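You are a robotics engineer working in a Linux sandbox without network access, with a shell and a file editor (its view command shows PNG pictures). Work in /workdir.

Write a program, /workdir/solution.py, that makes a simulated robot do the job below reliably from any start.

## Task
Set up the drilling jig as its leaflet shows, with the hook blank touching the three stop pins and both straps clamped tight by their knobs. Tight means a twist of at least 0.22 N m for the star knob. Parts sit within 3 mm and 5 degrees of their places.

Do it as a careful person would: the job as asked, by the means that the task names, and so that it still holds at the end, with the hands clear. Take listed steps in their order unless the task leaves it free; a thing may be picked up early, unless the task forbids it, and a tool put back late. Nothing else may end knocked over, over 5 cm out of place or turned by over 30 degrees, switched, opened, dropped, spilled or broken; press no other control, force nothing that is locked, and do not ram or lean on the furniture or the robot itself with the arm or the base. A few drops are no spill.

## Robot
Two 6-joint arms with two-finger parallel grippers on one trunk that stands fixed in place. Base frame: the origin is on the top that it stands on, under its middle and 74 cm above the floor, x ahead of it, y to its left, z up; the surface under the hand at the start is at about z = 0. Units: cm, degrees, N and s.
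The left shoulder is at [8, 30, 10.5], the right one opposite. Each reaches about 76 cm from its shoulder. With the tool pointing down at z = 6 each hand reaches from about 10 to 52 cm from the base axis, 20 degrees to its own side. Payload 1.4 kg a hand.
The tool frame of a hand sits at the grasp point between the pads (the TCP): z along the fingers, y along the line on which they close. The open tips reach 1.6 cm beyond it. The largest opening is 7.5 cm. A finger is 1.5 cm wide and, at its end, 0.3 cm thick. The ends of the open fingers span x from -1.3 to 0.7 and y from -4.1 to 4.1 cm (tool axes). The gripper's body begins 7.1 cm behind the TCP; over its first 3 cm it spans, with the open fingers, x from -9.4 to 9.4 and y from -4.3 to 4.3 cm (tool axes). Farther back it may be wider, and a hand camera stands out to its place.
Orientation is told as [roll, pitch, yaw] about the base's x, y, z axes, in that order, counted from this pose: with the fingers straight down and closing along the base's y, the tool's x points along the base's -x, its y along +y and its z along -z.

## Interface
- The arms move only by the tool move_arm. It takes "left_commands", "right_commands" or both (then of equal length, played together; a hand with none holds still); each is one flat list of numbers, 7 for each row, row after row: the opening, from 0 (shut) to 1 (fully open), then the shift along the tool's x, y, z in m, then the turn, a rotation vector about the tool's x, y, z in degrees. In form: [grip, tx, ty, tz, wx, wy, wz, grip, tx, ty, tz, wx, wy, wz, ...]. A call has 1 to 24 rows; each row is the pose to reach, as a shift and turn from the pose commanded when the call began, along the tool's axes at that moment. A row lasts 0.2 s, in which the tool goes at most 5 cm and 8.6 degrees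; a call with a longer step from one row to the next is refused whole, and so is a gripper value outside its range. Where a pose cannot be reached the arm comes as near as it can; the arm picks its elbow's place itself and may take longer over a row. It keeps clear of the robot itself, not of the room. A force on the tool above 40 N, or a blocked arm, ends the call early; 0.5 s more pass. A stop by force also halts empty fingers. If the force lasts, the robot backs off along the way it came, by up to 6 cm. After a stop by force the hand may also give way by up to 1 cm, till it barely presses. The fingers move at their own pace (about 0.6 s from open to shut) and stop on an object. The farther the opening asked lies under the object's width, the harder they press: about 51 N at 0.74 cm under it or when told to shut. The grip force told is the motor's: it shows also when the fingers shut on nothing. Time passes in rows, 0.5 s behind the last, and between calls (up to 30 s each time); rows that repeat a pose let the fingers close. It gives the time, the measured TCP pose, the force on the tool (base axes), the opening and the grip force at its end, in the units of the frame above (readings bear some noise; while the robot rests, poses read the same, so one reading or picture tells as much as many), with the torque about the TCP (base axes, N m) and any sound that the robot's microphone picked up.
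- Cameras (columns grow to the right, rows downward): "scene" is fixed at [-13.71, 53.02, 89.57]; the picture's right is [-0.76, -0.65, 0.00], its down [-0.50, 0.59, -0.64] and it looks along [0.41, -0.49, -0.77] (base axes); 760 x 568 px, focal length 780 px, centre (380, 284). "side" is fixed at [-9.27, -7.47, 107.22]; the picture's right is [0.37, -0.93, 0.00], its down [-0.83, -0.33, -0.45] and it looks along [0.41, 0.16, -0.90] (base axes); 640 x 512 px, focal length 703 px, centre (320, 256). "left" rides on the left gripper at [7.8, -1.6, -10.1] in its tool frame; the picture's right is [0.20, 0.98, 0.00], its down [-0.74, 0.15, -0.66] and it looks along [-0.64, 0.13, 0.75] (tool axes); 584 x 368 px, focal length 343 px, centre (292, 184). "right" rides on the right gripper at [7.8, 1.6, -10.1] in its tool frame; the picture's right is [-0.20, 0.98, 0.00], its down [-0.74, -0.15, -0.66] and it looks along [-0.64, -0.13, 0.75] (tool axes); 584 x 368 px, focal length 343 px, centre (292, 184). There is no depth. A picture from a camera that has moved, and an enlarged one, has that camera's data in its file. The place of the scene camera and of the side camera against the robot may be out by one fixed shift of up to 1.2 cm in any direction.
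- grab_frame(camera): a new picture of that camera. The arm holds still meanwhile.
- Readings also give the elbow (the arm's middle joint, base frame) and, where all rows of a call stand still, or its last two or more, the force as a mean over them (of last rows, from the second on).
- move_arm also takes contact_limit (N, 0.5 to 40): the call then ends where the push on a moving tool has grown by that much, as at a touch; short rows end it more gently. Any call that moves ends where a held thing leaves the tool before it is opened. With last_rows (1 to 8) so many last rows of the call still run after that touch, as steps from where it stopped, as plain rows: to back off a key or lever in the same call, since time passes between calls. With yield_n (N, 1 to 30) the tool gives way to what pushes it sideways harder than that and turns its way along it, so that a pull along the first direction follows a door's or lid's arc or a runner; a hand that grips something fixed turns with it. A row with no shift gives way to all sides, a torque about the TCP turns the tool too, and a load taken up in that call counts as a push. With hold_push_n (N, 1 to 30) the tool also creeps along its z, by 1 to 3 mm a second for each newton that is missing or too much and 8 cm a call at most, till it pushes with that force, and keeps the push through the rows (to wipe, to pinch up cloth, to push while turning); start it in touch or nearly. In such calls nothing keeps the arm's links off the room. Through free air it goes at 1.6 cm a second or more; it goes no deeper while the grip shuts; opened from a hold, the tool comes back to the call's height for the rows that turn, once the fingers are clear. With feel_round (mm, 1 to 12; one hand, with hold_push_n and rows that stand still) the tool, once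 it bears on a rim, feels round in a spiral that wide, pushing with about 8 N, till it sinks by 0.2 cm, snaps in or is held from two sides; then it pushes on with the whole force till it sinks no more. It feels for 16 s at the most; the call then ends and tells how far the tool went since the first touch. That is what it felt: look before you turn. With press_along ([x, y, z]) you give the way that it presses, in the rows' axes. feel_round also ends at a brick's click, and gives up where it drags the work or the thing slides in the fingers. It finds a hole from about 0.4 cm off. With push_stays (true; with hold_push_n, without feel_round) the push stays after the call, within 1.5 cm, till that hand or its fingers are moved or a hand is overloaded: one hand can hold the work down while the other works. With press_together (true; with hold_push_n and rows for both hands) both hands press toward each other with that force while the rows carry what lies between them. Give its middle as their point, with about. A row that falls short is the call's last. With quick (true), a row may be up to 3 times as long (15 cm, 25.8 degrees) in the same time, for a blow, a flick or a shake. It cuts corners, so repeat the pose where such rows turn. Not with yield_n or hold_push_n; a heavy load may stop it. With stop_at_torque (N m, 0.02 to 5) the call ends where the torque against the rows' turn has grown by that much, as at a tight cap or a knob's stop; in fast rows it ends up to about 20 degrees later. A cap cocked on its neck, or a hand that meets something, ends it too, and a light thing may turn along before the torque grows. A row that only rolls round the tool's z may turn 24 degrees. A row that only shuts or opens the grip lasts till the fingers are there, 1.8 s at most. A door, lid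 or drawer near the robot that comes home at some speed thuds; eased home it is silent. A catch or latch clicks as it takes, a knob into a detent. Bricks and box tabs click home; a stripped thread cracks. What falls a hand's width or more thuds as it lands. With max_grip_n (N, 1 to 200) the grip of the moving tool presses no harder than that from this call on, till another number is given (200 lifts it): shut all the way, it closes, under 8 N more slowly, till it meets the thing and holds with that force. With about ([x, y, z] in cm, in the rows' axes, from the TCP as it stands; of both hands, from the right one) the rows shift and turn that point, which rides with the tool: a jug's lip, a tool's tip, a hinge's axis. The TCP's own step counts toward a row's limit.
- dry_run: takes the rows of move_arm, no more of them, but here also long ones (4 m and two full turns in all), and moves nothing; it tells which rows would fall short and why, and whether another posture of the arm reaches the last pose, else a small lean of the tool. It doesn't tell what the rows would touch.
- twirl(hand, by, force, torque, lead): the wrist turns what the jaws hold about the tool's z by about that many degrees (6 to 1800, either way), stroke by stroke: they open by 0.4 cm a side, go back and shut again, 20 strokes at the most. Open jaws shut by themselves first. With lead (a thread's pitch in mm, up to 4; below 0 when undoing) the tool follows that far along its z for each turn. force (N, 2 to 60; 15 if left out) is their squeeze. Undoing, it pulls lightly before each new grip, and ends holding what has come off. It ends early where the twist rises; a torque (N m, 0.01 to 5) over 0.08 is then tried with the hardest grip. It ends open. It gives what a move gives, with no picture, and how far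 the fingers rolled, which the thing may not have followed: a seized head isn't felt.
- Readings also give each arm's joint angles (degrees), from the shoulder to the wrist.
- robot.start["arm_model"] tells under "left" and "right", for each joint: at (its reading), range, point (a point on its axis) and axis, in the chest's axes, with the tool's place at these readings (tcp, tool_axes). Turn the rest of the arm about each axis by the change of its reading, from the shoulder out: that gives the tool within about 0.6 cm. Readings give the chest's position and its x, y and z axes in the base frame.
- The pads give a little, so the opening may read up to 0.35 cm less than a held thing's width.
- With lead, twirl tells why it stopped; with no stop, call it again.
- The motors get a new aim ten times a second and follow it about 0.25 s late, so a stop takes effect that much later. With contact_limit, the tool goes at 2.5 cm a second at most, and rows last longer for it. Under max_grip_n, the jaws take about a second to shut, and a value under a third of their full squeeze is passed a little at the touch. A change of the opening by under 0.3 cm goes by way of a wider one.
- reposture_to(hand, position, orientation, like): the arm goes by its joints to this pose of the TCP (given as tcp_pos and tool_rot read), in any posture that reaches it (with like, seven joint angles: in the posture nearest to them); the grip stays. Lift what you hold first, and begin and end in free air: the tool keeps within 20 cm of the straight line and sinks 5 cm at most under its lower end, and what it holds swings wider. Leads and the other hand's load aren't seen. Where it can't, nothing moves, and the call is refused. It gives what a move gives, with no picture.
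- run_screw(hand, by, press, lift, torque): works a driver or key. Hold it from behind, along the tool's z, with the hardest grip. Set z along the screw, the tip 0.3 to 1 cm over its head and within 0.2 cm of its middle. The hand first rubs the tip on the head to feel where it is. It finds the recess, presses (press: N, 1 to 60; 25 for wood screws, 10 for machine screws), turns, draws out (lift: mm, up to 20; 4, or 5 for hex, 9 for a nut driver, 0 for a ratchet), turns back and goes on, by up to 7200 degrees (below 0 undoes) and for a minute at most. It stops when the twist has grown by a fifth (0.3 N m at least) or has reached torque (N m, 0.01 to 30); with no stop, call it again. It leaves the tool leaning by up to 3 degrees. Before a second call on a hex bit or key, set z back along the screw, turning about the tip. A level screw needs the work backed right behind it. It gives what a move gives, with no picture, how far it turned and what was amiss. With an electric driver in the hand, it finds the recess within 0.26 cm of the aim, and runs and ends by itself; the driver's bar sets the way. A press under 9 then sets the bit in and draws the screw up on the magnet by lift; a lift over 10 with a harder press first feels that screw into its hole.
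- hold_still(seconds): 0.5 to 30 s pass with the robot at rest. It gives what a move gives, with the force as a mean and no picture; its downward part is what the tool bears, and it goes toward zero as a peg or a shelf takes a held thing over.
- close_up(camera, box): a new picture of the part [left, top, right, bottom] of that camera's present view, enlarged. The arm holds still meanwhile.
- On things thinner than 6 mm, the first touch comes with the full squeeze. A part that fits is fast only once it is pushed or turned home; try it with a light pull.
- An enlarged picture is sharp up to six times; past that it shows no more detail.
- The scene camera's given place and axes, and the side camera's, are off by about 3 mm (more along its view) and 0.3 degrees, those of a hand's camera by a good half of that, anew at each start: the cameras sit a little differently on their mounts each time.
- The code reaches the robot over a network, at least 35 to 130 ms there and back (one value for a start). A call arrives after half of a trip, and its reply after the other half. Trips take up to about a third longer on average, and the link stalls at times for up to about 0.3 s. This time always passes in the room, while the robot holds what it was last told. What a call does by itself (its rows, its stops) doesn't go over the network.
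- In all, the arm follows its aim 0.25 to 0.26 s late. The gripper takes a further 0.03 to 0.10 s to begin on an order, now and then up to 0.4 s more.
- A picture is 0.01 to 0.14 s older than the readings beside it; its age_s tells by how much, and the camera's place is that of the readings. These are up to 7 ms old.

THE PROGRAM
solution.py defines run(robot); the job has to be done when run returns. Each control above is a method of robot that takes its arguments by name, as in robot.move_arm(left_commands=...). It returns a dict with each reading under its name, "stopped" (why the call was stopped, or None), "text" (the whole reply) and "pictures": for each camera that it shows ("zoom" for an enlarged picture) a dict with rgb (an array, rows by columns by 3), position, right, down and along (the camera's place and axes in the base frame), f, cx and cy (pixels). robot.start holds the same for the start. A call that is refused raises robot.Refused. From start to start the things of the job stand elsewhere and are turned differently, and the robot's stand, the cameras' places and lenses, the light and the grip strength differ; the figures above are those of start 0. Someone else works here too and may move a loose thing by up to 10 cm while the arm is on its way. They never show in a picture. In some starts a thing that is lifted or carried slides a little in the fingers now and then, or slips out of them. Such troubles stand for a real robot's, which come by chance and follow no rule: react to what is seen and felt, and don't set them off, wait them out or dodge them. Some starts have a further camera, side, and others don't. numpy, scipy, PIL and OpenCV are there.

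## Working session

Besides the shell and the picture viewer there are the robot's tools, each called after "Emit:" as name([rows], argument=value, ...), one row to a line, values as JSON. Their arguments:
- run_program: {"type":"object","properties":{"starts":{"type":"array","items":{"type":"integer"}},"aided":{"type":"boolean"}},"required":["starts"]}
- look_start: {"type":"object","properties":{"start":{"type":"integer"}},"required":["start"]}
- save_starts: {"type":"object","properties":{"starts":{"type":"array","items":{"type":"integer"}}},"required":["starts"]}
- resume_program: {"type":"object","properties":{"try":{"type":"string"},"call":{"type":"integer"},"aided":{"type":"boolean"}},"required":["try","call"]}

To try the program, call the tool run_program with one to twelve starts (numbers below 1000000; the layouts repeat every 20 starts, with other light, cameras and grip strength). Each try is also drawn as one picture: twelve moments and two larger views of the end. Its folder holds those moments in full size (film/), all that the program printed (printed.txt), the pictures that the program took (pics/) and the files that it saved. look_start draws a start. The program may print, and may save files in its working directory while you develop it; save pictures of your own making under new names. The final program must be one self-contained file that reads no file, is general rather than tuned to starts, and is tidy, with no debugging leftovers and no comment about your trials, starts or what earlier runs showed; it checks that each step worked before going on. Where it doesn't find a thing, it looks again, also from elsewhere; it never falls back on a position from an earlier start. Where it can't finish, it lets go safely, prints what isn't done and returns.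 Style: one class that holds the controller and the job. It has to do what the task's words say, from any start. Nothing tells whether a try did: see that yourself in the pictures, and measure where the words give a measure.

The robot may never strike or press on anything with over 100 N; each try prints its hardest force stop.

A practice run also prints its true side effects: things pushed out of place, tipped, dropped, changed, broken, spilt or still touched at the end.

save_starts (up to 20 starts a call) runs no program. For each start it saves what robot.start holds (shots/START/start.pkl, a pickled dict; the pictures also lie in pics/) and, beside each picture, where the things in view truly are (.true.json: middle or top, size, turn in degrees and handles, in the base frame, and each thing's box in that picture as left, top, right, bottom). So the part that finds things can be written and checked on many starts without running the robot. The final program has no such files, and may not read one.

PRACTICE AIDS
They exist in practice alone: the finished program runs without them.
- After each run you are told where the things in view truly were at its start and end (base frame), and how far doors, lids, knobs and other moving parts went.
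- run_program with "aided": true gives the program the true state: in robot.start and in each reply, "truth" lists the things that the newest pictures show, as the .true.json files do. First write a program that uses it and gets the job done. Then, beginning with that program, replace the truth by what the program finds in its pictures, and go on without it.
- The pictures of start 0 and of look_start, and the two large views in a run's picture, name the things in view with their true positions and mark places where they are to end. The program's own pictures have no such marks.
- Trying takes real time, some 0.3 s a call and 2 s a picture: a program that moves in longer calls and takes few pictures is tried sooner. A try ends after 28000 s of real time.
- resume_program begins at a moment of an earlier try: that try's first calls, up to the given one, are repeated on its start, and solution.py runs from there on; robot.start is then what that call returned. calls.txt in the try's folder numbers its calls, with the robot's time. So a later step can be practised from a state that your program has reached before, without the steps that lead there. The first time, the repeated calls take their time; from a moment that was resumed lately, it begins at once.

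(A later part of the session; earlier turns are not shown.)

```bash
cd /workdir && cat src/d_job.py
```

```text
# ---------------------------------------------------------------- the job

SHAPES = {"board": board_shape(), "plate": plate_shape(), **part_shapes()}
PINCH, FINGERTIP = np.array([-0.1, 0.0, 0.9]), np.array([(0.59, 0, 1.56), (-0.71, 0, 1.56)])
# How each part is held: its mass, its width between the pads, how high the fingertips stay over its underside,
# the hand's yaws on it and offsets along it, the turn after which it looks the same, how far it is
# lifted straight, and how deep it goes into (or over) what takes it. A push is planned like a grasp.
GRIPS = {kind: Record(mass=mass, width=width, tip=tip, yaws=yaws, offsets=offsets,
                      period=period, rise=rise, depth=depth)
         for kind, mass, width, tip, yaws, offsets, period, rise, depth in [
             ("pin", 0.03, 1.0, 2.55, [0], [0], 15, 1.7, 1.15),
             ("blank", 0.11, 5.5, 0.45, [90], [0, 0.8, -1], 180, 0.3, 3.0),
             ("template", 0.1, 5.8, 0.04, [90, -90], [0, 1.5, -1.5], 360, 0.5, 1.42),
             ("small bush", 0.03, 1.76, 0.8, [0], [0], 15, 0.3, 0.58),
             ("large bush", 0.05, 2.26, 0.8, [0], [0], 15, 0.3, 0.58),
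             ("block", 0.5, 5.08, 0.8, [0], [0, 1], 180, 0.3, 0.73),
             ("strap", 0.2, 2.2, 0.1, [0], [0, 1.2, 2.4], 180, 0.5, 2.2),
             ("knob", 0.02, 3.8, 0.25, [0], [0], 60, 1.8, 0.4),
             ("push", 0.0, -1.4, 0.5, [0], [0], 180, 2.0, 0.0)]}
# The least and the most that each part shows of brightness, of red over green and of green over blue.
COLOURS = {"pin": [(-0.25, -0.25, -0.2), (0.2, 0.2, 0.3)], "blank": [(-0.15, -0.1, 0), (1, 0.25, 0.4)],
           "template": [(-1, 0.35, 0.35), (1, 0.9, 2)], "small bush": [(-1, -0.3, -0.2), (-0.12, 0.3, 0.15)],
           "large bush": [(-1, -0.1, 0.4), (1, 0.5, 2)], "block": [(-0.3, -0.3, -0.25), (0.2, 0.1, 0.1)],
           "strap": [(-1, -0.3, -0.2), (0, 0.1, 0.1)], "knob": [(-1, 0.45, -0.2), (1, 2, 0.3)]}
# How the round parts can topple: the height of the part's waist, how far above it the fingers take it, and for
# each way to lie its tilt, the turn after which it looks the same and the tilt to let it go at for righting.
TOPPLED = {"pin": (2.25, 1.5, [(90, 180, 1)]),
           "small bush": (1.25, 0.15, [(57, 360, 9), (90, 360, 9), (180, 30, 108)]),
           "large bush": (1.25, 0.15, [(54, 360, 12), (90, 360, 12), (180, 30, 108)]),
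           "knob": (1.85, 0.0, [(60, 360, 10), (90, 360, 15), (180, 60, 100)])}


def tipped(kind, tilt):
    """The pose of a round part that is tipped by tilt and touches level ground, with its waist over the origin."""
    frame = pose(matrix=turn(Y * tilt)) @ pose(-Z * TOPPLED[kind][0])
    return lifted(frame, -carry(frame, edges_of(SHAPES[kind], 1e3 * Y)[0])[:, 2].min())


def tip_depth(lean):
    """How far the fingertips of a leaning hand reach under the point where they pinch."""
    return 0.66 * (np.cos(np.radians(lean)) + abs(np.sin(np.radians(lean))))


def upright_grasps(grip):
    for lean, yaw, offset in product((0, 7, 13, 19, 25, 30, -10), grip.yaws, grip.offsets):
        tool = flat_pose(0, 0, grip.tip + tip_depth(lean), yaw) @ pose(-offset * X) @ tool_pose(0, lean) @ pose(-PINCH)
        yield Record(tool=tool, lean=lean, width=grip.width, opening=grip.width + 1.6,
                     cost=(lean / 11) ** 2 + abs(offset) * 0.4)


def toppled_grasps(kind, frame):
    """Grasps across the part's axis, and makeshift ones from all round for a part that lies against something."""
    outline = carry(frame, np.vstack([SKINS[kind], SHAPES[kind].points]))
    middle = carry(frame, Z * sum(TOPPLED[kind][:2]))
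    for yaw, lean, aside in [*product((0, 180), (0, 12, 22, 30, 36, 42, -12, -22, -28, -33), [0]),
                             *product(range(0, 360, 30), (0, 22), (-0.45, 0.45))]:
        base = flat_pose(*middle[:2], 0, yaw) @ pose(X * aside)
        x, y, _ = carry(inverse(base), outline).T
        low, high = y[abs(x) < 0.7].min(), y[abs(x) < 0.7].max()
        height = max(middle[2] + abs(aside), 0.2 + tip_depth(lean))
        tool = inverse(frame) @ base @ pose((0, (low + high) / 2, height)) @ tool_pose(0, lean) @ pose(-PINCH)
        width = high - low if yaw % 180 else GRIPS[kind].width
        yield Record(tool=tool, lean=lean, width=width, opening=width + (1.0 if aside else 1.6),
                     cost=(lean / (22 if lean > 0 else 35)) ** 2 + 5 * bool(aside) + 4 * bool(yaw % 90))


def lies_of(kind):
    """The ways a part can lie on level ground, upright first, each with the tool's poses on it, the plainest first."""
    lies = [Record(tilt=0, frame=np.eye(4), period=GRIPS[kind].period, grasps=upright_grasps(GRIPS[kind]))]
    for tilt, period, release in TOPPLED[kind][2] if kind in TOPPLED else []:
        frame = tipped(kind, tilt)
        lies.append(Record(tilt=tilt, frame=frame, period=period, release=tipped(kind, release),
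                           grasps=toppled_grasps(kind, frame)))
    for lie in lies:
        lie.grasps = sorted(lie.grasps, key=lambda grasp: grasp.cost)
    return lies


def alike(frame, lie):
    """The frames in which a part that lies so looks as it does in this one."""
    return [frame @ inverse(lie.frame) @ flat_pose(0, 0, 0, spin) @ lie.frame for spin in range(0, 360, lie.period)]


def lie_of(part):
    return min(LIES[part.kind], key=lambda lie: abs(tilt_of(part.frame) - lie.tilt))


def is_aslant(part):
    return abs(tilt_of(part.frame) - lie_of(part).tilt) > 2.5


def same_place(part, other, within):
    """Whether two parts of one kind lie alike, with their middles this near each other."""
    middle = SKINS[part.kind].max(axis=0) * Z / 2
    apart = np.linalg.norm(carry(part.frame, middle) - carry(other.frame, middle))
    return lie_of(part) is lie_of(other) and apart < within


SKINS = {kind: np.vstack([skin_of(corners, 0.7) for corners in SHAPES[kind].corners]) for kind in COLOURS}
LIES = {kind: lies_of(kind) for kind in GRIPS}
FULL_OPENING, STROKE_OPENING = 7.5, 6.2
# The wrist's reading (N m) at which a knob counts as tight; it leaves room for the joint's own friction.
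KNOB_TWIST = 0.65
STEPS = ("stop pins in their holes", "blank against the pins", "template over the front pins", "bushes in the template",
         "heel blocks on their pegs", "straps over the studs", "knobs tight")
# A small detour before each peck makes every joint take up its play on the same side.
DETOUR = np.array([0.45, 0.0, 0.0, 0.3, -0.5, 0.5])
FELL_SHORT = "a joint came to its end"
# What a step raises when it does not go as planned.
Trouble = RuntimeError


class JigJob:
    """Controls both arms and sets up the jig. Places are told in the base frame, anchored on the plate."""

    def __init__(self, robot):
        self.robot = robot
        self.fingers = {side: finger_shape(side) for side in (-1, 1)}
        self.finger_skins = {side: np.vstack([skin_of(corners, spacing) for corners, spacing
                                              in zip(shape.corners, (0.45, 0.8, 1.8, 1.8))])
                             for side, shape in self.fingers.items()}
        self.arms = [self.new_arm("left", -1), self.new_arm("right", 1)]
        self.things, self.fixtures, self.missing, self.ruled_out = [], [], [], []
        self.room_cameras = [camera for camera in ("scene", "side") if camera in robot.start["pictures"]]
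        self.note(robot.start)
        for arm in self.arms:
            arm.aim, arm.opening = arm.posture, min(arm.width, FULL_OPENING)
            self.doubt_aim(arm)

    @staticmethod
    def new_arm(hand, side):
        """An arm's state: error is what its readings are out by, traits scale its friction and its sag."""
        palm = palm_shape(side)
        return Record(hand=hand, side=side, mount=camera_mount(side), palm=palm, posture=None, held=None, parked=False,
                      palm_skin=np.vstack([skin_of(corners, 1.5) for corners in palm.corners]),
                      error=np.zeros(len(ERROR_SIZES)), doubt=np.diag(ERROR_SIZES ** 2),
                      traits=np.ones(12), lag_doubt=np.diag([0.0] * 6 + [0.25 ** 2] * 6 + [0.4 ** 2] * 6))

    def other(self, arm):
        return self.arms[arm is self.arms[0]]

    # ------------------------------------------------------------ where the hands are

    def note(self, reply):
        """Takes in the readings of a reply."""
        for arm in self.arms:
            turned = Rotation.from_euler("xyz", reply[arm.hand + "_tool_rot"], degrees=True).as_matrix()
            posture = posture_for(arm.hand, pose(reply[arm.hand + "_tcp_pos"], turned @ FINGERS_DOWN))
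            if arm.posture is not None:
                self.forget_play(arm, np.exp(-np.abs(posture - arm.posture) / 3))
            arm.posture, arm.width = posture, reply[arm.hand + "_grip_width"]
            arm.force, arm.torque = (np.array(reply[f"{arm.hand}_wrist_{name}"]) for name in ("force", "torque"))

    @staticmethod
    def forget_play(arm, kept):
        kept = np.r_[np.ones(len(ERROR_SIZES) - 6), np.broadcast_to(kept, 6)]
        arm.error = arm.error * kept
        arm.doubt = arm.doubt * np.outer(kept, kept) + np.diag((1 - kept ** 2) * ERROR_SIZES ** 2)

    @staticmethod
    def tool(arm, posture=None):
        """Where the tool truly is, in the present posture or another."""
        chain = linkage(arm.hand, arm.posture if posture is None else posture)
        return nudged(chain.tool, error_effects(chain) @ arm.error)

    def posture_at(self, arm, tool, rounds=2):
        """The posture that truly puts the tool there."""
        reading, posture = tool, posture_for(arm.hand, tool)
        for _ in range(rounds):
            reading = nudged(reading, step_between(self.tool(arm, posture), tool))
            posture = posture_for(arm.hand, reading)
        return posture

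    def posture_near(self, arm, tool):
        """Like posture_at, but the tool leans outward as far as its reach calls for."""
        side = unit(cross(Z, tool[:3, 3] - ARM_FOOT[arm.hand]))
        for lean in range(50):
            posture = self.posture_at(arm, nudged(tool, np.r_[0, 0, 0, -lean * side]))
            if slack_of(posture) > 0.7:
                return posture
        raise Trouble("a pose is out of reach")

    # ------------------------------------------------------------ how the soft joints follow their aim

    @staticmethod
    def lag_effects(arm, posture, ways):
        """How far the aim has to lead joints that last moved these ways, for one unit of each trait."""
        sag = np.zeros(6)
        if arm.held:
            chain = linkage(arm.hand, posture)
            sag = sag_of(chain, GRIPS[arm.held.kind].mass, (chain.tool @ arm.held.hold)[:3, 3])
        return np.c_[np.diag(friction_of(posture) * ways), np.diag(-sag)]

    @staticmethod
    def doubt_aim(arm, share=1.0):
        """Allows for the commanded pose not being where it is thought to be, as after a stop."""
        carrier = step_carrier(-linkage(arm.hand, arm.posture).tool[:3, 3])
        arm.lag_doubt[:6, :6] += share ** 2 * carrier @ np.linalg.inv(spread(0.4, 0.6)) @ carrier.T

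    def learn_lag(self, arm, ways, runs):
        """Learns the commanded pose and the traits from where the joints came to rest in free air."""
        chain = linkage(arm.hand, arm.posture)
        to_joints = np.linalg.inv(error_effects(chain)[:, :6])
        effects = np.c_[-to_joints @ step_carrier(chain.tool[:3, 3]), self.lag_effects(arm, arm.posture, ways)]
        miss = arm.aim - arm.posture - effects[:, 6:] @ arm.traits
        noise = to_joints @ np.linalg.inv(spread(0.07, 0.1)) @ to_joints.T
        noise += np.diag(0.09 ** 2 + (runs < 0.3) * friction_of(arm.posture) ** 2)
        surprise = miss @ np.linalg.solve(effects @ arm.lag_doubt @ effects.T + noise, miss)
        self.doubt_aim(arm, 1.0 if surprise > 30 else 0.04)
        gain = arm.lag_doubt @ effects.T @ np.linalg.inv(effects @ arm.lag_doubt @ effects.T + noise)
        change = gain @ miss
        arm.aim, arm.traits = arm.aim - effects[:, :6] @ change[:6], np.clip(arm.traits + change[6:], 0.2, 2.5)
        arm.lag_doubt = arm.lag_doubt - gain @ effects @ arm.lag_doubt

    # ------------------------------------------------------------ moving

    def send(self, arm, aims, opening=None, **options):
        """Plays the aims as rows. Returns why the last call was stopped, or None."""
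        arm.opening = arm.opening if opening is None else float(np.clip(opening, 0, FULL_OPENING))
        arm.parked, limit = False, 3 if options.get("quick") else 1
        aims = [row for a, b in zip([arm.aim] + aims, aims)
                for row in np.linspace(a, b, int(way_length(arm.hand, a, b) / (4.3 * limit)) + 2)[1:]]
        for first in range(0, len(aims), 24):
            back, rows, spin = inverse(linkage(arm.hand, arm.aim).tool), [], np.zeros(3)
            for aim in aims[first:first + 24]:
                step = back @ linkage(arm.hand, aim).tool
                last, spin = spin, turn_vector(step)
                spin = spin - 360 * unit(spin) if np.linalg.norm(spin - last) > 180 else spin
                rows += [arm.opening / FULL_OPENING, *step[:3, 3] / 100, *spin]
            reply = self.robot.move_arm(**{arm.hand + "_commands": [float(value) for value in rows]}, **options)
            self.note(reply)
            arm.aim, stopped = arm.posture if reply["stopped"] else aim, reply["stopped"]
            if not stopped and "out of reach" in reply["text"]:
                arm.aim, stopped = arm.posture + self.lag_effects(arm, arm.posture, 0) @ arm.traits, FELL_SHORT
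            if arm.held and arm.width < arm.leg.grasp.width - 0.6:
                part, arm.held.frame, arm.held = arm.held, self.held_frame(arm), None
                self.doubt_aim(arm)
                self.send(arm, [arm.aim], 1.5)
                self.lose(part, "has slipped out of the fingers")
            if stopped:
                self.doubt_aim(arm)
                break
        return stopped

    @staticmethod
    def rows_along(arm, knots, pace):
        """Postures through the knots, at most pace cm apart, eased at both ends."""
        knots = np.array(knots)
        marks = np.cumsum([0] + [way_length(arm.hand, a, b) + 1e-6 for a, b in zip(knots[:-1], knots[1:])])
        count = int(marks[-1] / pace * 1.3) + 1
        share = np.arange(1, count + 1) / count
        share -= 0.3 * np.sin(2 * np.pi * share) / (2 * np.pi)
        return list(np.array([np.interp(share * marks[-1], marks, column) for column in knots.T]).T)

    def follow(self, arm, legs, opening=None, pace=3.0, wait=0, free=True, **options):
        """Moves along legs of knots, after wait rows for the fingers; the aim leads by friction and sag."""
        aims, last, resting, ways, runs = [arm.aim] * wait, arm.posture, arm.posture, np.zeros(6), np.zeros(6)
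        for knots, pace in zip(legs, np.broadcast_to(pace, len(legs))):
            for last in self.rows_along(arm, [last] + list(knots), pace):
                step = np.where(np.abs(last - resting) > 0.05, last - resting, 0)
                runs = runs * (step * ways >= 0) + np.abs(step)
                ways, resting = np.where(step, np.sign(step), ways), resting + step
                aims.append(np.clip(last + self.lag_effects(arm, last, ways) @ arm.traits, JOINT_LOW, JOINT_HIGH))
        stopped = self.send(arm, aims, opening, **options)
        if free and not stopped:
            self.learn_lag(arm, ways, runs)
        return stopped

    def line(self, arm, start, end):
        """Knots on the straight way between two poses of the tool."""
        step = step_between(start, end)
        count = int(np.linalg.norm(step[:3]) / 1.5) + 1
        return [self.posture_near(arm, nudged(start, step * (index + 1) / count)) for index in range(count)]

    def shift(self, arm, *tools, pace=1.2, **options):
        """Moves the tool straight through poses near by."""
        starts = (self.tool(arm), *tools)
        return self.follow(arm, [self.line(arm, a, b) for a, b in zip(starts, tools)], pace=pace, **options)

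    def relax(self, arm):
        """Takes the aim back to where the arm is, so that it stops pushing."""
        self.send(arm, [arm.posture])

    def settle(self, arm, tool, across, height):
        """Corrects the tool's pose till it rests this near to the one asked."""
        for _ in range(3):
            miss = step_between(self.tool(arm), tool)
            if np.linalg.norm(miss[:2]) > across or abs(miss[2]) > height or np.linalg.norm(miss[3:]) > 1.2:
                self.shift(arm, tool, pace=0.4)

    def obstacles(self, *spared):
        held = [arm.held for arm in self.arms]
        return obstacles_of([thing for thing in self.fixtures + self.things
                             if not any(thing is other for other in (*spared, *held))])

    def hand_points(self, arm, opening, load=None):
        """Points all over the hand and its load, in the tool's frame."""
        points = [arm.palm_skin] + [skin + Y * side * opening / 2 for side, skin in self.finger_skins.items()]
        return np.vstack(points + ([carry(load.hold, SKINS[load.kind])] if load else []))

    def gap(self, arm, posture, points, obstacles):
        """The least distance of the hand and the arm from everything else in this posture."""
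        chain = linkage(arm.hand, posture)
        tool = nudged(chain.tool, error_effects(chain) @ arm.error)
        balls, radii = arm_balls(chain)
        balls, points = balls + tool[:3, 3] - chain.tool[:3, 3], carry(tool, points)
        others, sizes = arm_balls(linkage(self.other(arm).hand, self.other(arm).rest))
        others, sizes = np.vstack([others, balls[:10]]), np.r_[sizes + 2, radii[:10]]
        to_hand = np.linalg.norm(points[::5, None] - others, axis=2) - sizes
        to_arm = np.linalg.norm(balls[10:, None] - others[:-10], axis=2) - sizes[:-10] - radii[10:, None]
        return min(gap_to(obstacles, points), gap_to(obstacles, balls[6:], radii[6:] + 0.5),
                   to_hand.min(), to_arm.min())

    def travel(self, arm, goal, opening=None, tries=3):
        """Takes the tool up, across and down to a pose, by the lowest way that is clear."""
        start, obstacles = self.tool(arm), self.obstacles()
        points = self.hand_points(arm, arm.width if opening is None else opening, arm.held)
        far = np.linalg.norm(goal[:2, 3] - start[:2, 3]) > 4
        best, lowest = Record(gap=-9), 4.4 + start[2, 3] - carry(start, points)[:, 2].min() if far else 0
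        for height in [lowest] + [height for height in (6, 8, 10, 12, 14, 16, 19) if height > lowest + 0.5]:
            tops = [lifted(end, max(0, height - end[2, 3])) for end in (start, goal)]
            try:
                up, down = self.line(arm, start, tops[0]), self.line(arm, tops[1], goal)
                over = self.posture_near(arm, tops[1])
            except Trouble:
                continue
            drawn_in = [np.r_[np.clip(end[0], -65, 65), arm.rest[1:5], end[5]] for end in (up[-1], over)]
            for across in ([over], drawn_in + [over]):
                way = up[-1:] + self.rows_along(arm, up[-1:] + across, 1.8)
                gap = min(self.gap(arm, posture, points, obstacles) for posture in way)
                gap -= 0.5 * (len(across) > 1 and height < 12)
                if gap > best.gap + 0.1:
                    best = Record(gap=gap, legs=[up, across, down])
                if best.gap > 1.3:
                    break
            if best.gap > 1.3:
                break
        if best.gap < 0.3:
            raise Trouble("there is no clear way for the arm")
        stopped = self.follow(arm, best.legs, opening, (3.0, 3.4, 2.4))
        if stopped == FELL_SHORT and tries > 1:
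            self.travel(arm, goal, opening, tries - 1)
        elif stopped:
            raise Trouble(f"the arm was stopped on its way: {stopped}")

    def approach(self, arm, goal, opening=None):
        """Travels to the pose, or to above it where the hand's place is too unsure for that. Returns the rise."""
        self.park(self.other(arm))
        obstacles, points = self.obstacles(), self.hand_points(arm, opening or arm.width, arm.held)
        effects = error_effects(linkage(arm.hand, self.posture_near(arm, goal)))[:3]
        margin = min(0.4 + 2.5 * np.sqrt(np.linalg.eigvalsh(effects @ arm.doubt @ effects.T)[-1]), 2.9)
        rise = next((rise for rise in (0, 1.5, 3, 4.5)
                     if self.gap(arm, self.posture_near(arm, lifted(goal, rise)), points, obstacles) > margin), 6)
        self.travel(arm, lifted(goal, rise), opening)
        return rise

    def park(self, arm):
        if not arm.parked:
            self.travel(arm, self.tool(arm, arm.rest))
            arm.parked = True

    @staticmethod
    def folded(arm, swing):
        return np.r_[swing, posture_for(arm.hand, lifted(pose(ARM_FOOT[arm.hand] + 22 * X), 4) @ tool_pose(0))[1:]]

    def choose_rests(self):
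        """Gives each arm a drawn-in posture, swung as far out of the way as the room allows."""
        obstacles = self.obstacles()
        for arm in self.arms:
            for swing in range(60, -1, -5):
                arm.rest = self.folded(arm, -arm.side * swing)
                balls, radii = arm_balls(linkage(arm.hand, arm.rest))
                if gap_to(obstacles, balls[6:], radii[6:], 6) >= 5:
                    break

    # ------------------------------------------------------------ seeing with the hands

    def hand_view(self, arm):
        view = view_of(self.robot.grab_frame(camera=arm.hand)["pictures"][arm.hand])
        view.camera = arm.hand
        self.place_view(arm, view, self.tool(arm))
        return view

    def hand_solids(self, arm):
        """The gripper's body and its fingers, with their frames in the tool's."""
        return [(Record(solids=arm.palm.solids[:1]), np.eye(4))] + [(shape, pose(Y * side * arm.width / 2))
                                                                    for side, shape in self.fingers.items()]

    def place_view(self, arm, view, tool, margin=0.1):
        view.tool, view.frame, view.known = tool, tool @ arm.mount, None
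        view.blinds = [(shape, tool @ frame, margin) for shape, frame in self.hand_solids(arm)]

    def calibrate_camera(self, arm):
        """Finds how the hand's camera sits on its mount from the open fingers in its picture."""
        view = self.hand_view(arm)
        view.frame, view.blinds = arm.mount, []
        fingers = [Record(shape=shape, frame=pose(Y * side * arm.width / 2)) for side, shape in self.fingers.items()]
        result = fit(view, fingers, [], {}, (arm.mount, arm.mount, spread(0.13, 0.2)), (6, 4, 2.5, 1.5, 1, 0.8))
        if result.total > 0.5:
            arm.mount = view.frame

    def look(self, arm, loose=(), view=None):
        """Fits a picture of the hand's camera to the known things, and learns where the hand truly is.

        loose lists (thing, information) for things whose poses are fitted along. Each thing is left
        with the support it found. Returns the view, whose tool is the hand's true pose.
        """
        view = view or self.hand_view(arm)
        expected, effects = self.tool(arm), error_effects(linkage(arm.hand, arm.posture))
        doubt = effects @ arm.doubt @ effects.T + np.linalg.inv(spread(0.02, 0.08))
        things = [thing for thing in self.things if thing is not arm.held]
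        frames = [thing.frame for thing in things]
        priors = {0: (self.plate.frame, spread((0.06, 0.06, 0.01), (0.01, 0.01, 0.15)))}
        priors.update({number: (thing.frame, information) for number, thing in enumerate(things)
                       for other, information in loose if thing is other})

        def begin_at(tool):
            self.place_view(arm, view, tool)
            if arm.held:
                view.blinds.append((arm.held.shape, tool @ arm.held.hold, 0.12))
            for thing, frame in zip(things, frames):
                thing.frame = frame

        def attempt(tool, widths):
            begin_at(tool)
            result = fit(view, things, things, priors, (tool, expected, np.linalg.inv(doubt)), widths)
            result.frames, result.merit = [thing.frame for thing in things], result.total - result.cost / 300
            return result

        unsure = np.sqrt(np.trace(doubt[3:, 3:])) > 1.0
        results = [attempt(expected, (4, 2, 1.2, 0.8))]
        if unsure or results[0].merit < 0.7:
            begin_at(expected)
            results += [attempt(frame @ inverse(arm.mount), (6, 3, 1.5, 0.8))
                        for frame in camera_guesses(view, things, 60 if unsure else 21)]
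        result = max(results, key=lambda result: result.merit)
        view.sure = result.merit > (0.3 if result.amount.sum() > 25 else 0.6)
        for number, thing in enumerate(things):
            thing.frame = result.frames[number] if view.sure else frames[number]
            thing.support, thing.shown = result.share[number] * view.sure, result.amount[number]
        if view.sure:
            gain = arm.doubt @ effects.T @ np.linalg.inv(doubt)
            arm.error = arm.error + gain @ step_between(expected, result.pivot)
            arm.doubt = arm.doubt - gain @ (doubt - result.covariance[:6, :6]) @ gain.T
        self.place_view(arm, view, result.pivot if view.sure else expected)
        view.result, view.maps = result, {}
        return view
```

```bash
cd /workdir && cat src/e_plan.py src/f_handle.py
```

```text
    # ------------------------------------------------------------ choosing hand and grasp

    def stance(self, arm, frames, grasp, rise, obstacles, rolls=(0,)):
        """The best way for the arm to hold a part at one of the frames with this grasp, or None.

        It names that frame and the tool's pose told from it.
        """
        options, found = [], []
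        for frame, roll in product(frames, rolls):
            tool = grasp.tool @ pose(PINCH + Z * -abs(roll) / 25, turn(X * roll)) @ pose(-PINCH)
            if slack_of(posture_for(arm.hand, frame @ tool)) > -15:
                high, low = (self.posture_at(arm, lifted(frame @ tool, height), 1) for height in (rise + 0.5, 0.3))
                slack = min(slack_of(low), slack_of(high))
                if slack > 1.5 and abs(low[4]) < 41:
                    cost = max(0, 6 - slack) * 0.4 + (low[5] / 80) ** 2 + abs(low[4]) / 30 + abs(roll) / 3
                    options.append(Record(cost=cost, tool=tool, frame=frame, posture=low))
        points = self.hand_points(arm, grasp.opening - 0.2)
        for option in sorted(options, key=lambda option: option.cost):
            if found and option.cost > min(other.cost for other in found):
                break
            gap = self.gap(arm, option.posture, points, obstacles)
            over = lifted(option.frame @ option.tool, 4)
            above = gap > 0.12 and self.gap(arm, self.posture_at(arm, over, 1), points, obstacles)
            if above > 0.6:
                option.cost += max(0, 0.7 - gap) * 4 + max(0, 1.6 - above) * 2
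                found.append(option)
        return min(found, key=lambda option: option.cost, default=None)

    @staticmethod
    def stroke_tool(seat, spin):
        """The upright tool's pose round a knob whose stud rises from seat."""
        return seat @ flat_pose(0, 0, 0, spin) @ LIES["knob"][0].grasps[0].tool

    def stroke_stance(self, arm, seat, obstacles):
        """The longest clockwise stroke of the arm about a stud, from spin to last, or None.

        One that straightens the elbow costs more: the arm is stiff there and bears on the stud.
        """
        points, best, run = self.hand_points(arm, STROKE_OPENING), [], []
        for spin in range(240, -241, -10):
            posture = self.posture_at(arm, self.stroke_tool(seat, spin), 1)
            free = abs(posture[5]) < 112 and slack_of(posture) > -1 and self.gap(arm, posture, points, obstacles) > 0.25
            run = run + [(spin, posture[2])] if free else []
            best = max(best, run, key=len)
        if len(best) > 6:
            spins, elbows = np.array(best).T
            return Record(spin=spins[0], last=spins[-1], frame=seat @ flat_pose(0, 0, 0, spins[0]),
                          cost=12 - len(best) / 2 + 0.45 * max(0, 55 - elbows.min()))

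    def best_leg(self, part, start, ends, final, known):
        """The cheapest single carry of the part from start to one of the ends, or None. known keeps stances found."""
        grip, lie, best = GRIPS[part.kind], lie_of(part), None
        threaded, rolls = final and part.kind == "knob", (0, 7, -7, 14, -14) if part.kind == "block" else (0,)
        for (number, grasp), arm in product(enumerate(lie.grasps), self.arms):
            if best and grasp.cost > best.cost or threaded and grasp.lean:
                break
            keys = [(arm.hand, number, frame.tobytes(), role) for frame, role in ((start, "pick"), (ends[0], "put"))]
            if keys[0] not in known.stances:
                known.stances[keys[0]] = self.stance(arm, alike(start, lie), grasp, grip.rise, known.obstacles, rolls)
            if known.stances[keys[0]] and keys[1] not in known.stances:
                known.stances[keys[1]] = (self.stroke_stance(arm, ends[0], known.obstacles) if threaded else
                                          self.stance(arm, ends, grasp, grip.depth * final, known.obstacles))
            pick, put = (known.stances.get(key) for key in keys)
            if pick and put and (best is None or grasp.cost + pick.cost + put.cost < best.cost):
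                best = Record(part=part, lie=lie, arm=arm, grasp=grasp, pick=pick, put=put, end=put.frame, final=final,
                              cost=grasp.cost + pick.cost + put.cost)
        return best

    def free_spots(self, part, lying, period, count=5):
        """Frames, clear of all else, at which a part that is posed as lying can be put down.

        They lie between the arms; for a toppled part, near it and where one arm has room to lean.
        """
        obstacles, spots, places = self.obstacles(part), [], []
        body, grid = carry(lying, SKINS[part.kind]) * (1, 1, 0) + Z * 0.6, grid_of(46, 2) + (56, 0)
        ranks, apart, step = np.hypot(grid[:, 0] - 14, abs(grid[:, 1]) + 20), 3.9, 45
        if tilt_of(lying):
            reach = np.hypot(grid[:, 0] - 6, abs(grid[:, 1]) - 30)
            ranks = np.linalg.norm(grid - part.frame[:2, 3], axis=1) + 2 * abs(reach - 26) + 20 * (grid[:, 0] < 14)
            apart, step = 5.9, 30
        for place in grid[np.argsort(ranks)[:400]]:
            if len(places) < count and all(np.linalg.norm(place - other) > apart for other in places):
                frames = [flat_pose(*place, self.ground((*place, 0)), yaw) for yaw in range(0, period, step)]
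                free = [frame @ lying for frame in frames if self.has_room(carry(frame, body), obstacles)]
                spots, places = spots + free, places + [place] * bool(free)
        return spots

    def has_room(self, points, obstacles):
        """Whether the ground round these points is level and free, and not the jig's."""
        wide = np.vstack([points[::3] + (x, y, 0) for x, y in product((-1.8, 0, 1.8), repeat=2)])
        return np.ptp(self.ground(wide)) == 0 and self.ground(wide[0]) < PLATE_TOP and gap_to(obstacles, wide) > 0.5

    def plan(self, parts, goal):
        """The next carry of one of the parts: to the goal, one that rights it, or to a handier spot for that."""
        best, least, tasks = None, np.inf, []
        for part in parts:
            lie, known = lie_of(part), Record(obstacles=self.obstacles(part), stances={})
            ends = self.free_spots(part, lie.release, 360, 7) if lie.tilt else alike(goal, lie)
            leg = ends and self.best_leg(part, part.frame, ends, not lie.tilt, known)
            tasks += [(part, lie, ends, known)] * bool(ends)
            if leg and leg.cost < least:
                best, least = leg, leg.cost
        for part, lie, ends, known in tasks:
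            for spot in self.free_spots(part, lie.frame, lie.period) if least > 7 + 4 * bool(lie.tilt) else []:
                second = self.best_leg(part, spot, ends, not lie.tilt, known)
                hopeful = second and second.cost + 5 < least
                first = hopeful and self.best_leg(part, part.frame, alike(spot, lie), False, known)
                if first and first.cost + second.cost + 5 < least:
                    best, least = first, first.cost + second.cost + 5
        if best is None:
            self.lose(parts[0], "lies where no hand can take it")
        return best

    # ------------------------------------------------------------ handling parts

    def held_frame(self, arm):
        return self.tool(arm) @ arm.held.hold

    def inspect(self, arm, part, information=None):
        """Fits the pose of a part that lies before the hand, and makes sure that it is there."""
        if information is None:
            information = spread((0.3, 0.3, 0.12), 4) if is_aslant(part) else spread((0.3, 0.3, 0.03), (0.4, 0.4, 4))
        frame = part.frame
        view = self.look(arm, [(part, information)])
        if part.support < 0.8:
            others = [thing for thing in self.things if thing is not part]
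            mark_known(view, others)
            found = fit_near(view, part.shape, [frame], np.insert(grid_of(2.0, 0.1), 2, 0, axis=1), others, information)
            if found.support > max(part.support + 0.08, 0.55):
                part.frame = found.frame
                self.look(arm, [(part, information)], view)
        if part.support < 0.47:
            part.frame = frame
            self.ruled_out.append((part.kind, frame[:3, 3]))
            self.lose(part, "is not where it was")

    def play_of(self, part, play, drop=np.zeros(3)):
        """The information on a held part's pose, which can pivot and slide along the pads, mostly by drop."""
        carrier, pivot = step_carrier(part.hold[:3, 3] - PINCH), min(1.2, 3 / np.abs(SKINS[part.kind]).max())
        doubt = np.linalg.inv(spread(np.array([0.06, 0.02, 0.06]) * play + 0.002,
                                     np.array([0.4, pivot, 0.4]) * play + 0.05))
        doubt[:3, :3] += np.outer(drop, drop)
        doubt[4, 4] += (drop @ drop) * (3 * pivot) ** 2
        return np.linalg.inv(carrier @ doubt @ carrier.T)

    def watch(self, arm, fresh=False):
        """Looks at the surroundings, and at how the part sits in the hand. Returns whether it has slid."""
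        part, view = arm.held, self.look(arm)
        others = [Record(shape=thing.shape, frame=inverse(view.tool) @ thing.frame)
                  for thing in self.things if thing is not part]
        down = -view.tool[2, :3] * (1, 0, 1)
        self.place_view(arm, view, np.eye(4), -0.03)
        mark_known(view, others)
        play = self.play_of(part, 1.0 if fresh else 0.05)
        best = kept = fit_alone(view, part.shape, part.hold, others, (part.hold, play))
        if kept.support < 0.85:
            step = 22 / np.abs(SKINS[part.kind]).max()
            turns = [Y * step * count for count in (0, -1, 1, -2, 2)] + [X * 7, X * -7]
            holds = [pose(PINCH, turn(vector)) @ pose(-PINCH) @ part.hold for vector in turns]
            shifts = np.insert(grid_of(1.4, 0.07) + (0, 0.6), 1, 0, axis=1)
            loose = fit_near(view, part.shape, holds, shifts[abs(shifts[:, 0]) < 1], others, self.play_of(part, 3))
            sunk = fit_alone(view, part.shape, loose.frame, others, (part.hold, self.play_of(part, 0.6, down)))
            best = max((kept, 0), (sunk, 0.13), (loose, 0.22), key=lambda pair: pair[0].support - pair[1])[0]
        part.hold, part.support = best.frame, best.support
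        return best is not kept

    @staticmethod
    def overlap(kind, frame, tool):
        """How far a part at frame reaches above the fingertips of a tool that is told from that frame."""
        return carry(frame, SKINS[kind])[:, 2].max() - carry(frame @ tool, FINGERTIP)[:, 2].min()

    def pick(self, leg):
        arm, part, grip = leg.arm, leg.part, GRIPS[leg.part.kind]
        part.frame, over = leg.pick.frame, self.overlap(part.kind, leg.lie.frame, leg.grasp.tool) + 0.6
        self.approach(arm, lifted(part.frame @ leg.pick.tool, over + 1.2), leg.grasp.opening)
        self.inspect(arm, part)
        self.shift(arm, lifted(part.frame @ leg.pick.tool, over), part.frame @ leg.pick.tool, pace=1.0)
        self.inspect(arm, part)
        self.settle(arm, part.frame @ leg.pick.tool, 0.16, 0.13)
        self.send(arm, [arm.aim], 0, max_grip_n=200)
        if abs(arm.width - leg.grasp.width + 0.1) > 0.35:
            self.shift(arm, lifted(self.tool(arm), over + 1.2), opening=max(arm.width + 1, leg.grasp.opening), wait=2)
            self.ruled_out.append((part.kind, part.frame[:3, 3]))
            self.lose(part, "did not come between the fingers")
        planned, found = inverse(leg.grasp.tool), inverse(self.tool(arm)) @ part.frame
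        arm.held, arm.leg, part.hold = part, leg, nudged(planned, step_between(planned, found) * (1, 0, 1, 0, 1, 0))
        on_jig = self.ground(part.frame[:3, 3]) == PLATE_TOP
        self.shift(arm, lifted(self.tool(arm), max(grip.rise, grip.depth * on_jig) + 0.9), pace=0.8)
        self.forget_play(arm, 0.3)
        self.watch(arm, fresh=True)
        shallow = self.overlap(part.kind, leg.lie.frame, inverse(part.hold)) < 0.55 * (over - 0.6)
        if shallow and grip.rise < 1 and not on_jig:
            leg.end, leg.final = part.frame, False

    def peck(self, arm, frame, press):
        """Lifts the held part and brings it straight down on frame, with a light push and the weight of press kg."""
        hold, now = inverse(arm.held.hold), self.held_frame(arm)
        up, over = (self.posture_near(arm, lifted(place, frame[2, 3] + 0.45 - place[2, 3]) @ hold)
                    for place in (now, frame))
        down = self.line(arm, lifted(frame, 0.45) @ hold, lifted(frame, -0.45) @ hold)
        down.append(down[-1] + sag_of(linkage(arm.hand, down[-1]), press, frame[:3, 3]))
        legs = [[up if now[2, 3] < frame[2, 3] + 0.3 else over], [over + DETOUR], [over], down]
        return self.follow(arm, legs, pace=(0.7, 0.9, 0.9, 0.3), free=False)

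    def enter(self, arm, goal):
        """Pecks about till the held part finds its hole, or its peg, and takes it down to the goal."""
        depth = GRIPS[arm.held.kind].depth
        entry, spots = lifted(goal, depth), grid_of(0.6, 0.03)
        drift, slid = np.zeros(2), True
        for count in range(18):
            if slid:
                odds, touches = (1 + (spots ** 2).sum(axis=1) / 0.03) ** -2.5, [0.0]
            offset = spots[cv2.GaussianBlur(odds.reshape(41, 41), (0, 0), 2.5).argmax()]
            rim, twist = np.median(touches[-5:]), (0, 0.6, -0.6)[count % 3] * (count > 8)
            self.peck(arm, nudged(entry, np.r_[offset - drift, rim, 0, 0, twist]), min(0.1 * count, 0.35))
            landed = step_between(entry, self.held_frame(arm))
            if landed[2] < rim - 0.13 and self.lower(arm, lifted(goal, rim)) < 0.35 * depth:
                return
            touches.append(landed[2])
            odds *= 1 - 0.85 * np.exp(-0.5 * ((spots - landed[:2]) ** 2).sum(axis=1) / 0.06 ** 2)
            drift += np.clip(landed[:2] - offset, -0.3, 0.3) * max(0.25, 0.6 / (count + 1))
            slid = (count % 6 == 3 or landed[2] > rim + 0.3) and self.watch(arm)
        raise Trouble(f"the {arm.held.kind} does not go in")

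    def lower(self, arm, goal):
        """Takes the held part straight down to the goal's height. Returns how far it stays above it."""
        push = 0.7
        while push < 1.3:
            now = self.held_frame(arm)
            height = max(now[2, 3] - push, goal[2, 3] - push / 3)
            self.shift(arm, pose((*now[:2, 3], height), goal[:3, :3]) @ inverse(arm.held.hold), pace=0.35, free=False)
            left = self.held_frame(arm)[2, 3] - goal[2, 3]
            if left < 0.1:
                break
            push += 0.4 * (now[2, 3] - goal[2, 3] - left < 0.1)
        return left

    def let_go(self, arm, relax=True):
        """Opens the fingers and takes them up, clear of the part."""
        part = arm.held
        part.frame = self.held_frame(arm)
        if relax:
            self.relax(arm)
        if carry(inverse(part.hold), FINGERTIP)[:, 2].min() < 0.08 and part.kind == "template":
            self.shift(arm, lifted(self.tool(arm), 0.2), pace=0.3, free=False)
        arm.held = None
        self.forget_play(arm, 0.3)
        clear = lifted(self.tool(arm), self.overlap(part.kind, part.frame, inverse(part.hold)) + 1.2)
        self.shift(arm, clear, opening=arm.width + 1.5, wait=2, pace=1.0)

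    def carry_on(self, arm):
        """Takes the held part to just above the end of its leg."""
        leg = arm.leg
        over = lifted(leg.end, GRIPS[leg.part.kind].depth * leg.final + 1.4)
        rise = self.approach(arm, over @ inverse(leg.part.hold))
        self.watch(arm)
        if rise > 2:
            self.shift(arm, over @ inverse(leg.part.hold))
            self.watch(arm)

    def bring(self, kind, goal):
        """Gets a part of this kind into a hand above the goal, in several carries if need be. Returns that arm."""
        for _ in range(7):
            if not any(arm.held for arm in self.arms):
                self.search()
                self.pick(self.plan(self.spare(kind), goal))
            arm = next(arm for arm in self.arms if arm.held)
            self.carry_on(arm)
            if arm.leg.final:
                return arm
            self.put_down(arm)
        raise Trouble(f"no hand can take the {kind} to its place")

    def spare(self, kind):
        """The parts of this kind that are still to be placed; one that has fallen on the jig goes first."""
        parts = [thing for thing in self.things if thing.kind == kind and not thing.placed]
        return [part for part in parts if self.ground(part.frame[:3, 3]) == PLATE_TOP] or parts

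    def set_on(self, arm, frame):
        """Brings the held part down on a flat place."""
        hold = inverse(arm.held.hold)
        self.shift(arm, lifted(frame, max(0.5, self.held_frame(arm)[2, 3] - frame[2, 3] - 0.6)) @ hold,
                   lifted(frame, 0.5) @ hold, pace=0.5)
        self.settle(arm, lifted(frame, 0.5) @ hold, 0.17, 0.3)
        if self.lower(arm, frame) > 0.5:
            raise Trouble(f"something is in the way of the {arm.held.kind}")

    def put_down(self, arm, doubtful=False):
        """Ends a leg on open ground. A part that may not lie as planned is left to be looked for anew."""
        leg = arm.leg
        self.set_on(arm, leg.end)
        self.let_go(arm)
        leg.part.frame[2, 3] = leg.end[2, 3]
        if doubtful or leg.lie.tilt:
            self.forget(leg.part)
        else:
            self.inspect(arm, leg.part)

    def set_aside(self, arm):
        """Puts the held part down on a free spot."""
        leg, obstacles = arm.leg, self.obstacles()
        for spot in self.free_spots(leg.part, leg.lie.frame, leg.lie.period, 12):
            stance = self.stance(arm, alike(spot, leg.lie), leg.grasp, 0, obstacles)
            if stance:
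                leg.end, leg.final = stance.frame, False
                self.carry_on(arm)
                return self.put_down(arm, doubtful=True)
        raise Trouble(f"there is no free spot for the {leg.part.kind}")

    def set_down_here(self, arm):
        """Lowers the held part onto whatever is under it, and lets go."""
        now = self.held_frame(arm)
        points = carry(now, SKINS[arm.held.kind])
        self.lower(arm, lifted(now, (heights_of(self.obstacles(), points) - points[:, 2]).max()))
        self.let_go(arm)
```

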